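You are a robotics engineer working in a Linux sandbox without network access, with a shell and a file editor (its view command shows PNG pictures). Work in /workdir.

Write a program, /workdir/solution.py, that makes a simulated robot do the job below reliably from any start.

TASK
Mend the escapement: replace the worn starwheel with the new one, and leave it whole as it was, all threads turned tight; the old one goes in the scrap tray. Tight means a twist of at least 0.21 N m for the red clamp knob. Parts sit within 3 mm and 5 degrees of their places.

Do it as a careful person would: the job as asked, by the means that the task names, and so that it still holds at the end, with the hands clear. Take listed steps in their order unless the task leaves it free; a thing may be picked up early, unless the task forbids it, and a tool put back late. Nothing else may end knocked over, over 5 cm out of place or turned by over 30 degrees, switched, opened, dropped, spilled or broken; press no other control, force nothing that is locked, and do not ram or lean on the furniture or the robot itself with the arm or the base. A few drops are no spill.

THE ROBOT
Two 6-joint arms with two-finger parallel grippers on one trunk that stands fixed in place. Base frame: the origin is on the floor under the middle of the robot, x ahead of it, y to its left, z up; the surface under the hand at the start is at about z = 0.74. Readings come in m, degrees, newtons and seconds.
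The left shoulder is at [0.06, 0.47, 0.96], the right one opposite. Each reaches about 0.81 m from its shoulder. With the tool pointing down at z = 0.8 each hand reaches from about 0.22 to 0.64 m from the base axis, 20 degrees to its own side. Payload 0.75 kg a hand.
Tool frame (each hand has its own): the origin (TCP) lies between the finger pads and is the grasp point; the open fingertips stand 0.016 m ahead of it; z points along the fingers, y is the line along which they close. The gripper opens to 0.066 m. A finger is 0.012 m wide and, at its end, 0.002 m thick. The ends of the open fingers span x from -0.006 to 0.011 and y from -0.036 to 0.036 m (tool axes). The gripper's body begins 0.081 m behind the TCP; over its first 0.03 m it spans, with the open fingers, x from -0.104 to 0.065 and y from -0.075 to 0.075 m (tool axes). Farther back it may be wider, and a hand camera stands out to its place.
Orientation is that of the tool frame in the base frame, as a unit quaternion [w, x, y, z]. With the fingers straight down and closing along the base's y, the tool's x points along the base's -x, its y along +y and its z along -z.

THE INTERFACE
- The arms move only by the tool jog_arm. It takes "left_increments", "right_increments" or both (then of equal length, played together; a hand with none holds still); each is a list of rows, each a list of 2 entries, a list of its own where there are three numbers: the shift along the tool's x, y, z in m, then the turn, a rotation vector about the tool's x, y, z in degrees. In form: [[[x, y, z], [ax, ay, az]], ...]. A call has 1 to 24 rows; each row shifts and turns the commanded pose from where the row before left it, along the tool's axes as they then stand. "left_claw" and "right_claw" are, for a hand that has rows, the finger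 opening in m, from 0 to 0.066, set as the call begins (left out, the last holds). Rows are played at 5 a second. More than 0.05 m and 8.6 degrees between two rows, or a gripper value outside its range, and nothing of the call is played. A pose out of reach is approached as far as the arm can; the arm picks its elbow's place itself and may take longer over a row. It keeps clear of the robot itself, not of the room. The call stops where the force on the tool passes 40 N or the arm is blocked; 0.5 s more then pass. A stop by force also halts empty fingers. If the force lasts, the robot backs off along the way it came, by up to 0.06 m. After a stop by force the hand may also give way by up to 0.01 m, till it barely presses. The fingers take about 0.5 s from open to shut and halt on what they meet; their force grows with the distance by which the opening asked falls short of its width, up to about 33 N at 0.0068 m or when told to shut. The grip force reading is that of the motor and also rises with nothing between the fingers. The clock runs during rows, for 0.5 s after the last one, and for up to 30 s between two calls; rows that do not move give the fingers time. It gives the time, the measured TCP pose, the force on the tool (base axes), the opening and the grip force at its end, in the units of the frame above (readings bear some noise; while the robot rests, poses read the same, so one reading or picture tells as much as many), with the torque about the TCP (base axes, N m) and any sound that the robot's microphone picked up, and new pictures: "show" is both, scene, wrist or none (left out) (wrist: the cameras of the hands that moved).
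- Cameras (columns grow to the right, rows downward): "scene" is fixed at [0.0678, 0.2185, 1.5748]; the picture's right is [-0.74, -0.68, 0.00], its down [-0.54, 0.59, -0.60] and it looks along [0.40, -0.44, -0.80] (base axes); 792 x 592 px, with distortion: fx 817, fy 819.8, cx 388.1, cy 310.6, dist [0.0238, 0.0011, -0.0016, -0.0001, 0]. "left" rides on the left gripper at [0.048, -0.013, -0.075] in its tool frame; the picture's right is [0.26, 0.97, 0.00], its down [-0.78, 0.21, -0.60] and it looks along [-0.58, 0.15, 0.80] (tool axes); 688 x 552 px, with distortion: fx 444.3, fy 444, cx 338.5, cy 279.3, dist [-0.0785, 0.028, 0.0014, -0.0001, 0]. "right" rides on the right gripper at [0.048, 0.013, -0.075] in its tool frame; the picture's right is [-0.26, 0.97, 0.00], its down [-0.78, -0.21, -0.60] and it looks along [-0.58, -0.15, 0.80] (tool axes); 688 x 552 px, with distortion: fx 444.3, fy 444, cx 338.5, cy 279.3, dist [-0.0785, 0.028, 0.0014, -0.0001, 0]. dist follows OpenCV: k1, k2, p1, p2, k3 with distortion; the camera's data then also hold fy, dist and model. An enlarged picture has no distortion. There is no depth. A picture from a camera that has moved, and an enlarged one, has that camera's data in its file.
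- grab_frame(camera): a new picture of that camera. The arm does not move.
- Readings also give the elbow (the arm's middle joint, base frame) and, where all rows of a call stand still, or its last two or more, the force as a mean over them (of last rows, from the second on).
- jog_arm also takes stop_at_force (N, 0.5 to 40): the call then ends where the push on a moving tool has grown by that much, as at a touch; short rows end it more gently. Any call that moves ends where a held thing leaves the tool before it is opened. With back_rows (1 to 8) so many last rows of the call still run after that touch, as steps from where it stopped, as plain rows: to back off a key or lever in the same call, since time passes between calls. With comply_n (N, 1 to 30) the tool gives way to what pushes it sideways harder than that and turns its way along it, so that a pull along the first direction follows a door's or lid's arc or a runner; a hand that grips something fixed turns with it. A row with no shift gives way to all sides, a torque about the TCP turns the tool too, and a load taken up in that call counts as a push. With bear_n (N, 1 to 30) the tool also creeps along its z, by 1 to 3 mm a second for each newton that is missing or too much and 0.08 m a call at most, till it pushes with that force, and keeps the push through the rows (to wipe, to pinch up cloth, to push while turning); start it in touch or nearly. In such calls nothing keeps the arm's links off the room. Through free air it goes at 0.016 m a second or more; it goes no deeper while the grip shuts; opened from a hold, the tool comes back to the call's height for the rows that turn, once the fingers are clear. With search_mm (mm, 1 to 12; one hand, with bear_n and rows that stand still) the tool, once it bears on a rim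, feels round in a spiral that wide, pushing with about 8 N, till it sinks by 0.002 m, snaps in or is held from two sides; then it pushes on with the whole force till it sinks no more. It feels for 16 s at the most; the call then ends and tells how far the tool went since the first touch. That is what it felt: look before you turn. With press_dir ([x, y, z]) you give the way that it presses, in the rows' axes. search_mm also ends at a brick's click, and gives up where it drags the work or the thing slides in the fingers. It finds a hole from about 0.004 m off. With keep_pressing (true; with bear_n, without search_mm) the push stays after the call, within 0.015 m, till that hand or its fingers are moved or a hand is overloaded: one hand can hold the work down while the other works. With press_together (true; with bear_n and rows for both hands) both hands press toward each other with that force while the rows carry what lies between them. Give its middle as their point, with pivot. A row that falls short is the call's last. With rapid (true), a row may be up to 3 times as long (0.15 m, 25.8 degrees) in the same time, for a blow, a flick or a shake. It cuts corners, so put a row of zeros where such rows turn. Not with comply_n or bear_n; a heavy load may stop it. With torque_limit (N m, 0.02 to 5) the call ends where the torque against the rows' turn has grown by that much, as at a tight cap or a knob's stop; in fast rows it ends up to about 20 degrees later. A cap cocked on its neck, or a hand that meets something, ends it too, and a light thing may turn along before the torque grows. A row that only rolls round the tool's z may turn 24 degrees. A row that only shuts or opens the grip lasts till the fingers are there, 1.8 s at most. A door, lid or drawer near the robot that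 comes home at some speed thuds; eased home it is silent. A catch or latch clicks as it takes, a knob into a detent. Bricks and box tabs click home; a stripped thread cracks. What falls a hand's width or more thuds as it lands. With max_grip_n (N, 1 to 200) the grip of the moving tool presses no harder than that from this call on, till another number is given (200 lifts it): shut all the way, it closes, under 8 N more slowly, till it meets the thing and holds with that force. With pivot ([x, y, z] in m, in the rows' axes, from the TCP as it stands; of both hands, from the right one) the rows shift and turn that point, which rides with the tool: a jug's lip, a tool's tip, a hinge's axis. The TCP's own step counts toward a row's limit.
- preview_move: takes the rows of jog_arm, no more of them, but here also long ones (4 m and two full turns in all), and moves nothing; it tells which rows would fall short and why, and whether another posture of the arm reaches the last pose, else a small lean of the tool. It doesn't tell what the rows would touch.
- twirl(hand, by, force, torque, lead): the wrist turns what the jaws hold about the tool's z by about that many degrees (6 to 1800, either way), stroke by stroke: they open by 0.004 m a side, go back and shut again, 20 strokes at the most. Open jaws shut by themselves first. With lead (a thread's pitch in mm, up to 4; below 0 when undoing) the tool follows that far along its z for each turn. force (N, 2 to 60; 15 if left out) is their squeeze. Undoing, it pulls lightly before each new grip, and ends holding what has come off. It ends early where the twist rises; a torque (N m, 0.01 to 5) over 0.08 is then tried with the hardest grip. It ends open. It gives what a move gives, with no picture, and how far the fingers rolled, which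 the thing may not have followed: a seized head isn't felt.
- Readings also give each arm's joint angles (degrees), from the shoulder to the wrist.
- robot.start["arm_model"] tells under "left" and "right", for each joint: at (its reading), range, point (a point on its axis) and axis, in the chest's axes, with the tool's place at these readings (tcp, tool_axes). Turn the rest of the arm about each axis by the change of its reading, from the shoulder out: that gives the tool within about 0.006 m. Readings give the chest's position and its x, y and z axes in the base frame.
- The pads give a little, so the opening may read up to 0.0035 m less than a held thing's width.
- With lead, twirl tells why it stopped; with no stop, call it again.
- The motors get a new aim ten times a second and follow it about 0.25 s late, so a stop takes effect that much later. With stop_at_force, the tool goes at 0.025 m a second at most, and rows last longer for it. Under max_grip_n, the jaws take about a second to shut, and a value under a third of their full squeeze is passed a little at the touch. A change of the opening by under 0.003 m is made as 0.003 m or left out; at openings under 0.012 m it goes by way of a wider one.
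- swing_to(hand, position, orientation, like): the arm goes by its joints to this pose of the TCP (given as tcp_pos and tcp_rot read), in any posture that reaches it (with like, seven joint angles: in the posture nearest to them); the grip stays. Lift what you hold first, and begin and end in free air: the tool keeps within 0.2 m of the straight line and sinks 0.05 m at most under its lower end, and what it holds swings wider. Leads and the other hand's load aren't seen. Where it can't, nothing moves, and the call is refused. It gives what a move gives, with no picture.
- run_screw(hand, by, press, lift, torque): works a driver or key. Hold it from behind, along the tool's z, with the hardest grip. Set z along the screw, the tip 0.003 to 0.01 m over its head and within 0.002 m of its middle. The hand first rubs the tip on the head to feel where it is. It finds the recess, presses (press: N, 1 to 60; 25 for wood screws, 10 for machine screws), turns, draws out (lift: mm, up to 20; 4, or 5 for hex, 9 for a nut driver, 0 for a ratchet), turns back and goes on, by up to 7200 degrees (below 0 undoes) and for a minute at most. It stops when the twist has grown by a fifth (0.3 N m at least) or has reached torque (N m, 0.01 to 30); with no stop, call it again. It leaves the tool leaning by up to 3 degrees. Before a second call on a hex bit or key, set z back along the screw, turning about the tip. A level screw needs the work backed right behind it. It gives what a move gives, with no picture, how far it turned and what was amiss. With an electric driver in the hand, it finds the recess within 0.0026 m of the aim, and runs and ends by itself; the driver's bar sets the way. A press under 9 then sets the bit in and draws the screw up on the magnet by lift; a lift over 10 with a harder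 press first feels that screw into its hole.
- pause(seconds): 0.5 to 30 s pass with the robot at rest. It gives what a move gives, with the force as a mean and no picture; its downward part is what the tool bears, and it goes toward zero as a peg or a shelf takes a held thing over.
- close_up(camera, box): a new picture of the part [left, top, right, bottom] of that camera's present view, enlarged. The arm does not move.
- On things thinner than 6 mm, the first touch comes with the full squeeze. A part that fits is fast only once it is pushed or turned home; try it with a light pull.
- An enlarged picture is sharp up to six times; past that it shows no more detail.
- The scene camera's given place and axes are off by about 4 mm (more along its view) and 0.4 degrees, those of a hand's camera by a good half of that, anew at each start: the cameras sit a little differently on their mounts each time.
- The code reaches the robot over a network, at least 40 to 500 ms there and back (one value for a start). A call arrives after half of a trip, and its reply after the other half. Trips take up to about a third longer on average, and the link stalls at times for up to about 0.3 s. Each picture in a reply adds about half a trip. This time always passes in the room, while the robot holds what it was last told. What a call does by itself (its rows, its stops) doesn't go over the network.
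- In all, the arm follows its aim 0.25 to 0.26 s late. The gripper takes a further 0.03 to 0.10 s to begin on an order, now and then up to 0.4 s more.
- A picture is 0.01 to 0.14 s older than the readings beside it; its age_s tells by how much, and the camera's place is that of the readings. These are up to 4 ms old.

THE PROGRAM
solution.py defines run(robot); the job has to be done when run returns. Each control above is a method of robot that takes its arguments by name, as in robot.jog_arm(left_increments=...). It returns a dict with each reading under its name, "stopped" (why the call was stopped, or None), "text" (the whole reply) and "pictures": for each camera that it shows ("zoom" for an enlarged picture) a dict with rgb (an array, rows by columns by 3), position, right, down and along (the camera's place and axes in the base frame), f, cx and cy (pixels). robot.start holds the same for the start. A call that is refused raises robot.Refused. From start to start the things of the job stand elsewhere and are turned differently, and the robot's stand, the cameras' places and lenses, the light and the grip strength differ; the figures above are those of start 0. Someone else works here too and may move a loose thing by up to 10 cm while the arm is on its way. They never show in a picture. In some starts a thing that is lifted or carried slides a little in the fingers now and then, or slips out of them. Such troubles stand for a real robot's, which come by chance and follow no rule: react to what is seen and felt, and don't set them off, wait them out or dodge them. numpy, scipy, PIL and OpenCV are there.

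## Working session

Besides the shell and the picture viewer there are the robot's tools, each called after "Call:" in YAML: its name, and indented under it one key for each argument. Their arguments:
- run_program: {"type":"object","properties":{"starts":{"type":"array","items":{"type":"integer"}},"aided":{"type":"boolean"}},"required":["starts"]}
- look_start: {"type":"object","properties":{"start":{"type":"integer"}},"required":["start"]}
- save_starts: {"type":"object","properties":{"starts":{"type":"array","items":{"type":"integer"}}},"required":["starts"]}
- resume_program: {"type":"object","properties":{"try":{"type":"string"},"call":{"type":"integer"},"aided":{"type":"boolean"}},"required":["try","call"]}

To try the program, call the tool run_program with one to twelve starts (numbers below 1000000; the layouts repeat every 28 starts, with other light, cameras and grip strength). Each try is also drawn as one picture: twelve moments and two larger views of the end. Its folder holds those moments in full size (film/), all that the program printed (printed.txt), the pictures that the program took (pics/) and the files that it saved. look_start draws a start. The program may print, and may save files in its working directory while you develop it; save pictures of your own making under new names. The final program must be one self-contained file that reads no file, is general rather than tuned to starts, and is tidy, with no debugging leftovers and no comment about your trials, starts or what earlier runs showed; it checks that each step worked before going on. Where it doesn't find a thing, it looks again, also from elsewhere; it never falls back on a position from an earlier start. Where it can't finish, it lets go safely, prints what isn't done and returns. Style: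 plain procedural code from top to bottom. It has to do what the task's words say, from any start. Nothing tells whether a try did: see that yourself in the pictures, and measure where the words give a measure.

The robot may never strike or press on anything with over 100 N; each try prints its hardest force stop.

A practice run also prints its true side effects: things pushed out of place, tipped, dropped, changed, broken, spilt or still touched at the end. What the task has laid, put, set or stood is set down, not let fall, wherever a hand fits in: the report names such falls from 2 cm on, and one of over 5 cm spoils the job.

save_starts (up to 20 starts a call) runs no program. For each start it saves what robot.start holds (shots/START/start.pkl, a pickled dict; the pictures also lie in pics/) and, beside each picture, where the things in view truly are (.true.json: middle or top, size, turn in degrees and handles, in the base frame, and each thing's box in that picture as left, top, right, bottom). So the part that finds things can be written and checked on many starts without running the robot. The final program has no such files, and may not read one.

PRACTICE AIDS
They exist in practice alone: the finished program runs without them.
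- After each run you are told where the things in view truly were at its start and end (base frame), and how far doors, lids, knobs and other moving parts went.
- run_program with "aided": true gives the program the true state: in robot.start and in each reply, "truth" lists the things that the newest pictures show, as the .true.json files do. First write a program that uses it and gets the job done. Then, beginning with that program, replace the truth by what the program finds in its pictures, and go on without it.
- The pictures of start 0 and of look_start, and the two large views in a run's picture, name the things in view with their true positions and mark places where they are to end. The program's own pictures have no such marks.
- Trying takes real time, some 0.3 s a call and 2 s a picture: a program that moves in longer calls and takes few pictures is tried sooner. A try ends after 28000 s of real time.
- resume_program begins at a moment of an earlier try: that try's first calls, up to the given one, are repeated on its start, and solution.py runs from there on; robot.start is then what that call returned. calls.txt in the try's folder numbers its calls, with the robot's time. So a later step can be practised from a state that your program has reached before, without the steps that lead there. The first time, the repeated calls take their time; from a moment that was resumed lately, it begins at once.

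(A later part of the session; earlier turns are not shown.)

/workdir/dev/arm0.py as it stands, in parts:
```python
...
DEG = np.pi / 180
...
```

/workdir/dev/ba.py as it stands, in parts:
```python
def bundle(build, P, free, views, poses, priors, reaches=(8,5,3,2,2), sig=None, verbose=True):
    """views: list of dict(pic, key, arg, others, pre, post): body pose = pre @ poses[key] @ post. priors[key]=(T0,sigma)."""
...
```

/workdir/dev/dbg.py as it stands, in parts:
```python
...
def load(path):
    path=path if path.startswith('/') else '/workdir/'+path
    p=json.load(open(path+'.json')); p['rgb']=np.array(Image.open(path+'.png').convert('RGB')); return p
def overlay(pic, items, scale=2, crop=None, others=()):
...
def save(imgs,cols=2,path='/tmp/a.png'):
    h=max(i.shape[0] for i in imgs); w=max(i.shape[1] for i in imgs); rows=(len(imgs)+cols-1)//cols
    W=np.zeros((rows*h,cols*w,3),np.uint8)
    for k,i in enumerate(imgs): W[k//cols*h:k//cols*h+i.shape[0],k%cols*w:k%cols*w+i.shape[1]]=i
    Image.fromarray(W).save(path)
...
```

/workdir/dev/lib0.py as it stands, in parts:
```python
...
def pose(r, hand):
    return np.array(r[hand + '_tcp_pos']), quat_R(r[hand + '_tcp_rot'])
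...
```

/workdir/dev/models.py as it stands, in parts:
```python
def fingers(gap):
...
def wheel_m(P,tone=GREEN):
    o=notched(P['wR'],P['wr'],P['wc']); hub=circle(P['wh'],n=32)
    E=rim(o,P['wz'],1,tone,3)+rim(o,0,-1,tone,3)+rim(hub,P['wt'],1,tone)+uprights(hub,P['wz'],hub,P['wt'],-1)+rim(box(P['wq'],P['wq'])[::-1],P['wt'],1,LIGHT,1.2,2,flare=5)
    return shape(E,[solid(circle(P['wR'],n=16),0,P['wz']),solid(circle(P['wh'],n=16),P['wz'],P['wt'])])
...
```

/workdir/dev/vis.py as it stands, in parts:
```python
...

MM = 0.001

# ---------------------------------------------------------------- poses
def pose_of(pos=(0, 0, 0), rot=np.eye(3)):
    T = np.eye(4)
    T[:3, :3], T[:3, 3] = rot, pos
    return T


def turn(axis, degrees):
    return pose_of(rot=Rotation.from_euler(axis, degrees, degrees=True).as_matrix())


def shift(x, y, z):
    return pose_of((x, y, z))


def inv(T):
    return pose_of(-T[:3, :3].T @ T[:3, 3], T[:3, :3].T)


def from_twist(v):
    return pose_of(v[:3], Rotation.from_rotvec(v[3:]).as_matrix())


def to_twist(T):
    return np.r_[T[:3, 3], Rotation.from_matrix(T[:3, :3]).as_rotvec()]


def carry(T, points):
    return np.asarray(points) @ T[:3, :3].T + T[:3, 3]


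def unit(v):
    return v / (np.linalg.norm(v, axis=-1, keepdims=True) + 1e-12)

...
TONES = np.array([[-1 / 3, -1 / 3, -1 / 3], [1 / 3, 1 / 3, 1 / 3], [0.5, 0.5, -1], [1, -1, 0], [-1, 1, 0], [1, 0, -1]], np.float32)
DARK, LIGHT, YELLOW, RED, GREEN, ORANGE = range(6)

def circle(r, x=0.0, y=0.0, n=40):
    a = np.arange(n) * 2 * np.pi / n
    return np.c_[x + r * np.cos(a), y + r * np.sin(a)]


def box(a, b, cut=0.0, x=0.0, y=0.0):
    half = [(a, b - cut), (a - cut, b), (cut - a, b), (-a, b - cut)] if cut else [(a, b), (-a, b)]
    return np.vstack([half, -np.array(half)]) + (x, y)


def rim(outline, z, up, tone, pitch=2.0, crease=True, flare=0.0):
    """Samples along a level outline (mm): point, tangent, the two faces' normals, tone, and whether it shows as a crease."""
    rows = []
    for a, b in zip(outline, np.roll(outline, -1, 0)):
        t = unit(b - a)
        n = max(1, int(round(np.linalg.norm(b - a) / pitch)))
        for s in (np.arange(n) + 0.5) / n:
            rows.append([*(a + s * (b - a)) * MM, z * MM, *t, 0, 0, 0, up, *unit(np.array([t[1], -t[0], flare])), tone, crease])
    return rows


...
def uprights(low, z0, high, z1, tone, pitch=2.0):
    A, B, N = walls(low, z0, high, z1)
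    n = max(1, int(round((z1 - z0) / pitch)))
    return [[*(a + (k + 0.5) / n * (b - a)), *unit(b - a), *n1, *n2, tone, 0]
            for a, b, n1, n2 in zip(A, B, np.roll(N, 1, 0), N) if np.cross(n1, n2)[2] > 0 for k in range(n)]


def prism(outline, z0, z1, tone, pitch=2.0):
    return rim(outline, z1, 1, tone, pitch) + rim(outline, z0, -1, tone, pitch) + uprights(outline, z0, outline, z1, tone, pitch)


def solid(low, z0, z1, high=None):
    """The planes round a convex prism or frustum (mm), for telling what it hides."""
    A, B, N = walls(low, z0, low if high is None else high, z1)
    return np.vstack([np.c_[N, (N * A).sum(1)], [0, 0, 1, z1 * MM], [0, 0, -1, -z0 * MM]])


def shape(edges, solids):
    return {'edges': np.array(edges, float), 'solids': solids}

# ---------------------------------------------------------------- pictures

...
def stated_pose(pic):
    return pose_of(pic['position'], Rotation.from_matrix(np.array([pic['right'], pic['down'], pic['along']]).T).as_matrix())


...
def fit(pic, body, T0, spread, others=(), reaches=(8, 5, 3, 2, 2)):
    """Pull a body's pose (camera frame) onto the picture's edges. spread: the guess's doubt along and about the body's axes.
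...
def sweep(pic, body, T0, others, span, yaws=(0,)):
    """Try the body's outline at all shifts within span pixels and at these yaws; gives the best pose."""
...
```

View /tmp/a.png

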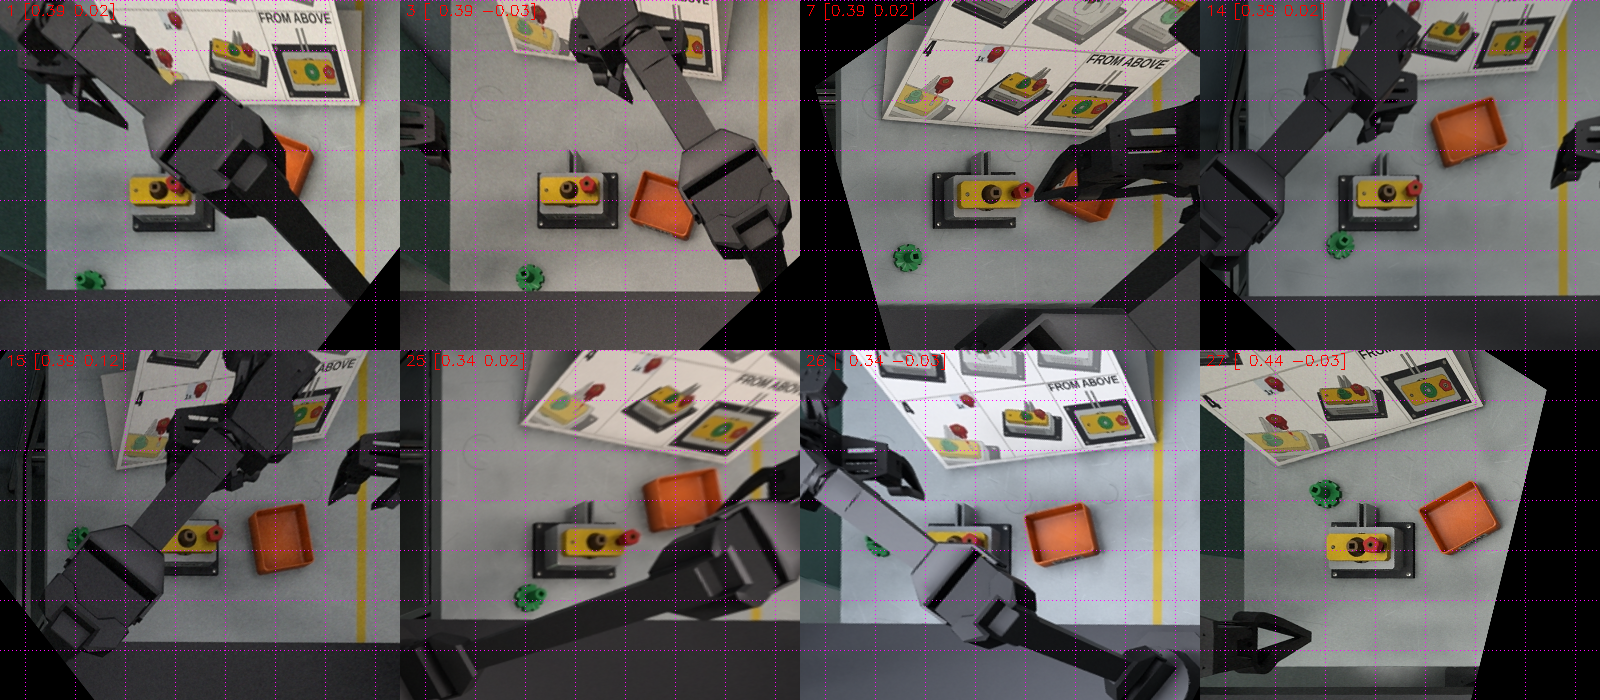

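```bash
cd /workdir && mkdir -p src && python3 - <<'EOF'
s=open('dev/vis.py').read()
a=s.index('# ---------------------------------------------------------------- pictures')
open('src/a_geom.py','w').write(s[:a])
open('src/c_vision.py','w').write(s[a:])
EOF
cat > src/b_parts.py <<'EOF'

def placed(body, T):
    E, R = body['edges'].copy(), T[:3, :3]
    E[:, :3] = carry(T, E[:, :3])
    for k in (3, 6, 9):
        E[:, k:k + 3] = E[:, k:k + 3] @ R.T
    return shape(E, [np.c_[p[:, :3] @ R.T, p[:, 3] + p[:, :3] @ R.T @ T[:3, 3]] for p in body['solids']])


def joined(*bodies):
    return shape(np.vstack([b['edges'] for b in bodies]), [s for b in bodies for s in b['solids']])


def fingers_shape(gap):
    edges, solids = [], []
    for side in (1, -1):
        def section(x0, x1, y0, y1):
            corners = np.array([(x1, y0), (x1, y1), (x0, y1), (x0, y0)]) + (0, gap / MM / 2)
            return corners if side > 0 else (corners * (1, -1))[::-1]
        tip, root = section(-1.15, 8.9, 0.1, 1.8), section(-17.05, 18.05, 4.4, 21)
        edges += rim(tip, 15.2, 1, DARK, 0.7, NEVER, 0.1) + uprights(root, -30, tip, 15.2, DARK, 1.5)
        solids += [solid(root, -30, 15.2, tip), solid(section(-32, 27, 5, 45), -75, -30, root), solid(section(0, 30, 6, 45), -75, -42)]
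    return shape(edges, solids)


def housing_shape():
    plate, block = box(55.7, 81.2), box(40, 62.15, 3.9)
    edges = prism(plate, 0, 4.5, DARK, 3) + rim(block, 34, 1, LIGHT, 3, ALWAYS) + uprights(block, 4.5, block, 34, LIGHT, 3)
    edges += rim(circle(29, n=60)[::-1], 34, 1, PLAIN, 3)
    solids = [solid(plate, 0, 4.5), solid(block, 4.5, 34)]
    for side in (-1, 1):
        rail = box(22.5, 2.35, 0, 62.5, 6.55 * side)
        edges += rim(rail, 33.2, 1, PLAIN, 3)
        solids.append(solid(rail, 18, 33.2))
    return shape(edges, solids)


def guard_shape():
    slab = box(24.85, 55.95, 4.95)
    edges = prism(slab, 0, 11.1, YELLOW, 2.5) + rim(circle(18.2)[::-1], 11.1, 1, YELLOW, 3, ALWAYS)
    for y in (-44, 44):
        edges += rim(circle(3.55, 0, y, 16)[::-1], 11.1, 1, YELLOW, 2, ALWAYS)
    return shape(edges, [solid(slab, 0, 11.1)])


def knob_shape():
    a = np.arange(60) * np.pi / 30
    head, stem = (13.85 + np.cos(5 * a))[:, None] * np.c_[np.cos(a), np.sin(a)], circle(8, n=24)
    edges = rim(head, 23.9, 1, RED, 2, NEVER) + rim(head, 13.7, -1, RED) + uprights(head, 13.7, head, 23.9, RED)
    edges += rim(stem, 0, -1, RED) + uprights(stem, 0, stem, 13.7, RED)
    edges += rim(circle(6.2, n=24)[::-1], 25.2, 1, RED, 2, ALWAYS, 5) + rim(circle(3.27, n=16)[::-1], 25.2, 1, LIGHT, 2, ALWAYS, 5)
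    return shape(edges, [solid(circle(12.85, n=15), 13.7, 23.9), solid(circle(8, n=12), 0, 13.7)])


def wheel_shape(tone, radius=27.5, notch=4.0, pitch=26.5):
    x = (radius ** 2 - notch ** 2 + pitch ** 2) / (2 * pitch)
    a, b = np.arccos(x / radius), np.arccos((x - pitch) / notch)
    s, t = np.linspace(-b, b - 2 * np.pi, 9), np.linspace(a, np.pi / 4 - a, 7)[1:-1]
    tooth = np.r_[np.c_[pitch + notch * np.cos(s), notch * np.sin(s)], radius * np.c_[np.cos(t), np.sin(t)]]
    disc, hub = np.vstack([tooth @ turn('z', 45 * k)[:2, :2].T for k in range(8)]), circle(10.8, n=32)
    edges = rim(disc, 7.5, 1, tone, 3) + rim(disc, 0, -1, tone, 3) + rim(hub, 30.5, 1, PLAIN) + uprights(hub, 7.5, hub, 30.5, PLAIN)
    edges += rim(box(4.95, 4.95)[::-1], 30.5, 1, LIGHT, 1.2, ALWAYS, 5)
    return shape(edges, [solid(circle(radius, n=16), 0, 7.5), solid(circle(10.8, n=16), 7.5, 30.5)])


def tray_shape():
    wall = box(60, 50, 4)
    return shape(prism(wall, 0, 28, ORANGE, 4), [solid(wall, 0, 28)])

EOF
python3 - <<'EOF'
s=open('/workdir/src/a_geom.py').read()
s=s.replace("DARK, LIGHT, YELLOW, RED, GREEN, ORANGE = range(6)","PLAIN, DARK, LIGHT, YELLOW, RED, GREEN, ORANGE = range(-1, 6)\nNEVER, NEAR, ALWAYS = range(3)")
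s=s.replace("crease=True","crease=NEAR").replace("MM = 0.001","MM = 0.001\nDEG = np.pi / 180")
open('/workdir/src/a_geom.py','w').write(s)
EOF
cat > src/d_arm.py <<'EOF'

# ---------------------------------------------------------------- arms


JOINTS = [0, 1, 3, 4, 5, 6]
DOWN = pose_of(rot=np.diag([-1.0, 1.0, -1.0]))
STILL = [[0, 0, 0], [0, 0, 0]]
OPEN = 0.066
REACH = 0.596


def make_arm(robot, hand):
    start, model = robot.start, robot.start['arm_model'][hand]
    chest = pose_of(start['chest position'], np.array(start['chest axes']).T)
    arm = {'robot': robot, 'hand': hand, 'side': 1 if hand == 'left' else -1, 'load': None,
           'at': np.array(model['at'])[JOINTS] * DEG, 'range': np.array(model['range'])[JOINTS] * DEG,
           'point': carry(chest, np.array(model['point'])[JOINTS]), 'axis': unit(np.array(model['axis'])[JOINTS] @ chest[:3, :3].T),
           'home': chest @ pose_of(model['tcp'], Rotation.from_matrix(np.array(model['tool_axes']).T).as_matrix()),
           'error': np.zeros(9), 'error_doubt': np.diag(np.r_[np.array([0.8, 1, 1.5, 2.5, 2.5, 2.5]) * DEG, [7 * MM] * 2, 4 * MM] ** 2),
           'band': np.c_[[0, -0.8, 0.4, 0, -0.2, 0], [0.2, 0.9, 0.35, 0.2, 0.15, 0.12]] * DEG,
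           'band_doubt': np.array([np.diag([0.5, h]) * DEG ** 2 for h in (0.01, 0.1, 0.02, 0.01, 0.01, 0.01)]), 'calibrated': False}
    take_reading(arm, start)
    arm['aim'] = forward(arm, arm['q'])[0]
    arm['mount'] = arm['stated_mount'] = inv(arm['aim']) @ stated_pose(arm['pic'])
    return arm


def forward(arm, q):
    T, axes, points = np.eye(4), [], []
    for axis, point, angle in zip(arm['axis'], arm['point'], q - arm['at']):
        axes.append(T[:3, :3] @ axis)
        points.append(carry(T, point))
        R = cv2.Rodrigues(axis * angle)[0]
        T = T @ pose_of(point - R @ point, R)
    T = T @ arm['home']
    return T, np.vstack([np.cross(axes, T[:3, 3] - np.array(points)).T, np.transpose(axes)])


def way_to(T, goal):
    return np.r_[goal[:3, 3] - T[:3, 3], cv2.Rodrigues(goal[:3, :3] @ T[:3, :3].T)[0][:, 0]]


def tool(arm, q=None):
    """Where the tool truly is: the readings with the errors that the camera has shown."""
    return shift(*arm['error'][6:]) @ forward(arm, (arm['q'] if q is None else q) + arm['error'][:6])[0]


def camera(arm):
    return tool(arm) @ arm['mount']


def joints_for(arm, goal, q):
    goal, q = shift(*-arm['error'][6:]) @ goal, q + arm['error'][:6]
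    for _ in range(40):
        T, J = forward(arm, q)
        step = np.linalg.solve(J.T @ J + 2e-5 * np.eye(6), J.T @ way_to(T, goal))
        q = q + step * min(1, 0.4 / (np.abs(step).max() + 1e-12))
        q[2] = max(q[2], 8 * DEG)
        if np.abs(step).max() < 2e-5:
            break
    return q - arm['error'][:6]


def posture_for(arm, goal):
    q = joints_for(arm, goal, np.r_[arm['q'][:5], 0])
    q[5] = (q[5] + np.pi) % (2 * np.pi) - np.pi
    return q


def stretch(arm, T):
    return np.linalg.norm(carry(T, [0, 0, -0.2]) - arm['error'][6:] - arm['point'][1])


def take_reading(arm, reply):
    hand = arm['hand']
    q = np.array(reply[hand + '_joint angles'])[JOINTS] * DEG
    T, J = forward(arm, q)
    arm['q'] = q + np.linalg.pinv(J[:3]) @ (reply[hand + '_tcp_pos'] - T[:3, 3])
    arm['gap'], arm['reply'] = reply[hand + '_finger_gap'], reply
    arm['pic'] = dict(reply['pictures'][hand]) if hand in reply.get('pictures', {}) else None


def picture(arm):
    if arm['pic'] is None:
        play(arm, [], still=1, show='wrist')
    return arm['pic']


def play(arm, aims, claw=None, still=0, show='none', **options):
    """Send commanded poses as rows. False if the robot stopped the call."""
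    rows, T = [], arm['aim']
    for aim in aims:
        v = to_twist(inv(T) @ aim)
        roll_only = np.abs(v[:5]).max() < 1e-6
        n = int(max(np.linalg.norm(v[:3]) / 0.048, np.linalg.norm(v[3:]) / ((23.9 if roll_only else 8.4) * DEG))) + 1
        for k in range(n):
            step = to_twist(inv(from_twist(v * k / n)) @ from_twist(v * (k + 1) / n)).round(7)
            rows.append([step[:3].tolist(), (step[3:] / DEG).tolist()])
        T = aim
    rows += [STILL] * still
    if claw is not None:
        options[arm['hand'] + '_claw'] = float(claw)
    for k in range(0, len(rows), 24):
        reply = arm['robot'].jog_arm(**{arm['hand'] + '_increments': rows[k:k + 24]}, show=show if k + 24 >= len(rows) else 'none', **options)
        take_reading(arm, reply)
        remark(arm)  # DEV
        if reply['stopped']:
            arm['aim'] = forward(arm, arm['q'])[0]
            arm['band_doubt'][:, 0, 0] += DEG ** 2
            return False
    arm['aim'] = T
    return True


def move(arm, goal, pace=0.03, free=True, **options):
    """Straight to a true pose. Each joint is ordered past its goal by its friction band, which free moves keep learning."""
    start, end = tool(arm), posture_for(arm, goal)
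    roll = np.clip(end[5], -172 * DEG, 172 * DEG) - arm['q'][5]
    way = way_to(start, tool(arm, np.r_[end[:5], arm['q'][5]]))
    n = int(max(np.linalg.norm(way[:3]) / pace, np.linalg.norm(way_to(start, goal)[3:]) / (7 * DEG), (abs(roll) - np.linalg.norm(way[3:])) / (7 * DEG))) + 1
    qs = [arm['q']]
    for k in range(1, n + 1):
        qs.append(joints_for(arm, pose_of(start[:3, 3] + way[:3] * k / n, cv2.Rodrigues(way[3:] * k / n)[0] @ start[:3, :3]), qs[-1]))
    qs = np.array(qs)
    qs[:, 5] += np.linspace(0, roll, n + 1)
    sides = np.sign(np.diff(qs, axis=0)) * (np.abs(np.diff(qs, axis=0)) > 0.03 * DEG / n)
    done = play(arm, [forward(arm, q)[0] for q in qs[1:] + arm['band'][:, 0] + sides * arm['band'][:, 1]], **options)
    far = np.linalg.norm(way[:3]) + 0.05 * abs(roll)
    arm['error_doubt'] += np.diag(np.r_[[1.5 * DEG] * 6, [8 * MM] * 3] ** 2) * far ** 2
    if done and free:
        arm['band_doubt'] += np.diag([(0.02 * DEG) ** 2 + (2 * DEG * far) ** 2, (0.01 * DEG) ** 2])
        for j in np.flatnonzero(sides[-1]):
            h, P = np.array([1, sides[-1, j]]), arm['band_doubt'][j]
            gain = P @ h / (h @ P @ h + (0.08 * DEG + 2 * DEG * far) ** 2)
            arm['band'][j] += gain * (qs[-1, j] - arm['q'][j])
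            arm['band_doubt'][j] = P - np.outer(gain, h @ P)
        arm['band'][:, 1] = arm['band'][:, 1].clip(0, 1.6 * DEG)
    return done


def settle(arm, goal, within=1.2 * MM, tries=4, **options):
    for _ in range(tries):
        move(arm, goal, **options)
        miss = way_to(tool(arm), goal)
        note('      miss', miss[:3] / MM, miss[3:] / DEG)  # DEV
        if np.linalg.norm(miss[:3] * (1, 1, 0.6)) < within:
            return True
    return False


def grip(arm, gap, **options):
    play(arm, [], claw=gap, still=3, **options)


def hand_pose(point, yaw, lean=0.0):
    """The tool at a point, its camera looking along yaw, its fingers leaning that way."""
    return shift(*point) @ turn('z', yaw) @ turn('y', -lean) @ DOWN


def raised(T, by):
    return shift(0, 0, by) @ T


def bearing(arm, point):
    d = np.asarray(point)[:2] - arm['point'][1, :2]
    return np.arctan2(d[1], d[0]) / DEG


def yaw_of(T):
    return np.arctan2(T[1, 0], T[0, 0]) / DEG

EOF
cat > src/dev_hooks.py <<'EOF'
import pickle
np.set_printoptions(precision=2, suppress=True, linewidth=200)
def note(*a): print(*a)
def remark(arm):
    r = arm['reply']
    extra = [l for l in r['text'].split('\n') if l and not l.startswith(('left', 'right', 'chest', 'time'))]
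    if extra or r['stopped']: print('   !!', r['time'], arm['hand'], r['stopped'], extra)
def tw(T):
    v = to_twist(T); return np.round(np.r_[v[:3] * 1000, np.degrees(v[3:])], 2)
def say(arm, tag):
    r = arm['reply']; h = arm['hand']
    print(tag, 't', r['time'], 'tool', tool(arm)[:3, 3] * 1000, 'J', r[h + '_joint angles'], 'F', r[h + '_force'], r[h + '_wrist_torque'], 'gap', r[h + '_finger_gap'], r[h + '_grip_force'])
EOF
cat > /tmp/t.py <<'EOF'
for f in ('vis','dbg','ba','models'): exec(open(f'/workdir/dev/{f}.py').read())
FP=pickle.load(open('/workdir/dev/fing.pkl','rb'))[1]
views=[];poses={};priors={}
def add(f,s,h,gap,W):
    pic=load(f); T0=inv(stated_pose(pic))@W; oth=[(fingers(gap),FP[s,h],1.5*MM)]; z=pic['f']/444
    T=sweep(pic,B,T0,oth,50*z,(-6,-3,0,3,6)); T,sh,c=fit(pic,B,T,[.01]*3+[.1]*3,oth,(12,8,5,3,2,2))
    if c<120: return
    poses[f]=T; priors[f]=(T,[.01]*3+[.1]*3); views.append(dict(pic=pic,key=f,others=oth))
B=wheel_m(P); W=shift(.46,.106,.74)@turn('z',-98)
for n in ('002_left','003_zoom','011_left','012_zoom'): add(f'runs/005_start0/pics/{n}',0,'left',66,W)
for n in ('002','077'): add(f'runs/004_start0/pics/{n}_right',0,'right',66,W)
add('runs/003_start0/pics/015_left',0,'left',66,shift(.523,.106,.74)@turn('z',-101))
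for s in range(28):
    for h in ('left','right'):
        c=[t for t in json.load(open(f'shots/{s}/pics/000_{h}.true.json'))['things'] if t['name']=='new starwheel']
        if c: add(f'shots/{s}/pics/000_{h}',s,h,66,shift(*c[0]['centre'][:2],.74)@turn('z',c[0]['yaw']))
print(len(views))
P['wh']=10.8
for it in range(2): P,poses=bundle(lambda P,a:wheel_m(P),P,['wR','wr','wc','wz','wt','wq'],views,poses,priors,(5,4,3,2,2))
B=wheel_m(P)
save([overlay(v['pic'],[(B,poses[v['key']])],1,None,v['others']) for v in views[:4] if 'zoom' in v['key']],2)
EOF
python3 /tmp/t.py
```

```text
24
inl 0.92 rms 0.34 {'wR': '27.55~0.05', 'wr': '4.02~0.03', 'wc': '26.64~0.07', 'wz': '1.35~0.14', 'wt': '23.80~0.17', 'wq': '4.92~0.03'}
inl 0.92 rms 0.34 {'wR': '27.57~0.05', 'wr': '4.06~0.03', 'wc': '26.69~0.06', 'wz': '1.39~0.13', 'wt': '23.80~0.15', 'wq': '4.91~0.03'}
```

View /tmp/a.png

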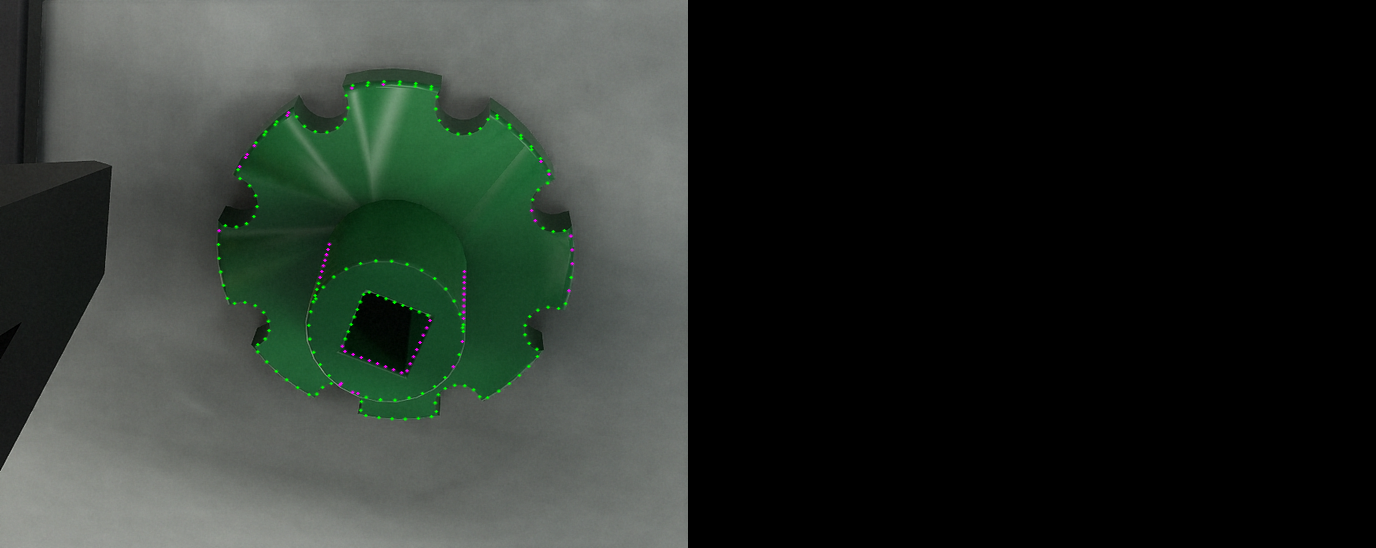

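```bash
cd /workdir; ls; ls src dev runs; wc -l src/*; cat src/a_geom.py src/b_parts.py
```

```text
dev
pics
runs
shots
solution.py
src
start0
dev:
P.pkl
arm0.py
ba.py
dbg.py
fing.pkl
kin0.py
lib0.py
models.py
mont.py
mount.pkl
vis.py

runs:
003_start0
004_start0
005_start0

src:
a_geom.py
b_parts.py
c_vision.py
d_arm.py
dev_hooks.py
   98 src/a_geom.py
   69 src/b_parts.py
  120 src/c_vision.py
  171 src/d_arm.py
   12 src/dev_hooks.py
  470 total
import numpy as np
import cv2
from scipy.spatial.transform import Rotation

MM = 0.001
DEG = np.pi / 180

# ---------------------------------------------------------------- poses


def pose_of(pos=(0, 0, 0), rot=np.eye(3)):
    T = np.eye(4)
    T[:3, :3], T[:3, 3] = rot, pos
    return T


def turn(axis, degrees):
    return pose_of(rot=Rotation.from_euler(axis, degrees, degrees=True).as_matrix())


def shift(x, y, z):
    return pose_of((x, y, z))


def inv(T):
    return pose_of(-T[:3, :3].T @ T[:3, 3], T[:3, :3].T)


def from_twist(v):
    return pose_of(v[:3], Rotation.from_rotvec(v[3:]).as_matrix())


def to_twist(T):
    return np.r_[T[:3, 3], Rotation.from_matrix(T[:3, :3]).as_rotvec()]


def carry(T, points):
    return np.asarray(points) @ T[:3, :3].T + T[:3, 3]


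def unit(v):
    return v / (np.linalg.norm(v, axis=-1, keepdims=True) + 1e-12)

# ---------------------------------------------------------------- shapes


TONES = np.array([[-1 / 3, -1 / 3, -1 / 3], [1 / 3, 1 / 3, 1 / 3], [0.5, 0.5, -1], [1, -1, 0], [-1, 1, 0], [1, 0, -1]], np.float32)
PLAIN, DARK, LIGHT, YELLOW, RED, GREEN, ORANGE = range(-1, 6)
NEVER, NEAR, ALWAYS = range(3)


def circle(r, x=0.0, y=0.0, n=40):
    a = np.arange(n) * 2 * np.pi / n
    return np.c_[x + r * np.cos(a), y + r * np.sin(a)]


def box(a, b, cut=0.0, x=0.0, y=0.0):
    half = [(a, b - cut), (a - cut, b), (cut - a, b), (-a, b - cut)] if cut else [(a, b), (-a, b)]
    return np.vstack([half, -np.array(half)]) + (x, y)


def rim(outline, z, up, tone, pitch=2.0, crease=NEAR, flare=0.0):
    """Samples along a level outline (mm): point, tangent, the two faces' normals, tone, and whether it shows as a crease."""
    rows = []
    for a, b in zip(outline, np.roll(outline, -1, 0)):
        t = unit(b - a)
        n = max(1, int(round(np.linalg.norm(b - a) / pitch)))
        for s in (np.arange(n) + 0.5) / n:
            rows.append([*(a + s * (b - a)) * MM, z * MM, *t, 0, 0, 0, up, *unit(np.array([t[1], -t[0], flare])), tone, crease])
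    return rows


def walls(low, z0, high, z1):
    """Corners of two like outlines at two heights, and the normals of the walls between them."""
    A, B = np.c_[low, np.full(len(low), z0)] * MM, np.c_[high, np.full(len(high), z1)] * MM
    return A, B, unit(np.cross(unit(np.roll(A, -1, 0) - A), unit(B - A)))


def uprights(low, z0, high, z1, tone, pitch=2.0):
    A, B, N = walls(low, z0, high, z1)
    n = max(1, int(round((z1 - z0) / pitch)))
    return [[*(a + (k + 0.5) / n * (b - a)), *unit(b - a), *n1, *n2, tone, 0]
            for a, b, n1, n2 in zip(A, B, np.roll(N, 1, 0), N) if np.cross(n1, n2)[2] > 0 for k in range(n)]


def prism(outline, z0, z1, tone, pitch=2.0):
    return rim(outline, z1, 1, tone, pitch) + rim(outline, z0, -1, tone, pitch) + uprights(outline, z0, outline, z1, tone, pitch)


def solid(low, z0, z1, high=None):
    """The planes round a convex prism or frustum (mm), for telling what it hides."""
    A, B, N = walls(low, z0, low if high is None else high, z1)
    return np.vstack([np.c_[N, (N * A).sum(1)], [0, 0, 1, z1 * MM], [0, 0, -1, -z0 * MM]])


def shape(edges, solids):
    return {'edges': np.array(edges, float), 'solids': solids}


def placed(body, T):
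    E, R = body['edges'].copy(), T[:3, :3]
    E[:, :3] = carry(T, E[:, :3])
    for k in (3, 6, 9):
        E[:, k:k + 3] = E[:, k:k + 3] @ R.T
    return shape(E, [np.c_[p[:, :3] @ R.T, p[:, 3] + p[:, :3] @ R.T @ T[:3, 3]] for p in body['solids']])


def joined(*bodies):
    return shape(np.vstack([b['edges'] for b in bodies]), [s for b in bodies for s in b['solids']])


def fingers_shape(gap):
    edges, solids = [], []
    for side in (1, -1):
        def section(x0, x1, y0, y1):
            corners = np.array([(x1, y0), (x1, y1), (x0, y1), (x0, y0)]) + (0, gap / MM / 2)
            return corners if side > 0 else (corners * (1, -1))[::-1]
        tip, root = section(-1.15, 8.9, 0.1, 1.8), section(-17.05, 18.05, 4.4, 21)
        edges += rim(tip, 15.2, 1, DARK, 0.7, NEVER, 0.1) + uprights(root, -30, tip, 15.2, DARK, 1.5)
        solids += [solid(root, -30, 15.2, tip), solid(section(-32, 27, 5, 45), -75, -30, root), solid(section(0, 30, 6, 45), -75, -42)]
    return shape(edges, solids)


def housing_shape():
    plate, block = box(55.7, 81.2), box(40, 62.15, 3.9)
    edges = prism(plate, 0, 4.5, DARK, 3) + rim(block, 34, 1, LIGHT, 3, ALWAYS) + uprights(block, 4.5, block, 34, LIGHT, 3)
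    edges += rim(circle(29, n=60)[::-1], 34, 1, PLAIN, 3)
    solids = [solid(plate, 0, 4.5), solid(block, 4.5, 34)]
    for side in (-1, 1):
        rail = box(22.5, 2.35, 0, 62.5, 6.55 * side)
        edges += rim(rail, 33.2, 1, PLAIN, 3)
        solids.append(solid(rail, 18, 33.2))
    return shape(edges, solids)


def guard_shape():
    slab = box(24.85, 55.95, 4.95)
    edges = prism(slab, 0, 11.1, YELLOW, 2.5) + rim(circle(18.2)[::-1], 11.1, 1, YELLOW, 3, ALWAYS)
    for y in (-44, 44):
        edges += rim(circle(3.55, 0, y, 16)[::-1], 11.1, 1, YELLOW, 2, ALWAYS)
    return shape(edges, [solid(slab, 0, 11.1)])


def knob_shape():
    a = np.arange(60) * np.pi / 30
    head, stem = (13.85 + np.cos(5 * a))[:, None] * np.c_[np.cos(a), np.sin(a)], circle(8, n=24)
    edges = rim(head, 23.9, 1, RED, 2, NEVER) + rim(head, 13.7, -1, RED) + uprights(head, 13.7, head, 23.9, RED)
    edges += rim(stem, 0, -1, RED) + uprights(stem, 0, stem, 13.7, RED)
    edges += rim(circle(6.2, n=24)[::-1], 25.2, 1, RED, 2, ALWAYS, 5) + rim(circle(3.27, n=16)[::-1], 25.2, 1, LIGHT, 2, ALWAYS, 5)
    return shape(edges, [solid(circle(12.85, n=15), 13.7, 23.9), solid(circle(8, n=12), 0, 13.7)])


def wheel_shape(tone, radius=27.5, notch=4.0, pitch=26.5):
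    x = (radius ** 2 - notch ** 2 + pitch ** 2) / (2 * pitch)
    a, b = np.arccos(x / radius), np.arccos((x - pitch) / notch)
    s, t = np.linspace(-b, b - 2 * np.pi, 9), np.linspace(a, np.pi / 4 - a, 7)[1:-1]
    tooth = np.r_[np.c_[pitch + notch * np.cos(s), notch * np.sin(s)], radius * np.c_[np.cos(t), np.sin(t)]]
    disc, hub = np.vstack([tooth @ turn('z', 45 * k)[:2, :2].T for k in range(8)]), circle(10.8, n=32)
    edges = rim(disc, 7.5, 1, tone, 3) + rim(disc, 0, -1, tone, 3) + rim(hub, 30.5, 1, PLAIN) + uprights(hub, 7.5, hub, 30.5, PLAIN)
    edges += rim(box(4.95, 4.95)[::-1], 30.5, 1, LIGHT, 1.2, ALWAYS, 5)
    return shape(edges, [solid(circle(radius, n=16), 0, 7.5), solid(circle(10.8, n=16), 7.5, 30.5)])


def tray_shape():
    wall = box(60, 50, 4)
    return shape(prism(wall, 0, 28, ORANGE, 4), [solid(wall, 0, 28)])
```

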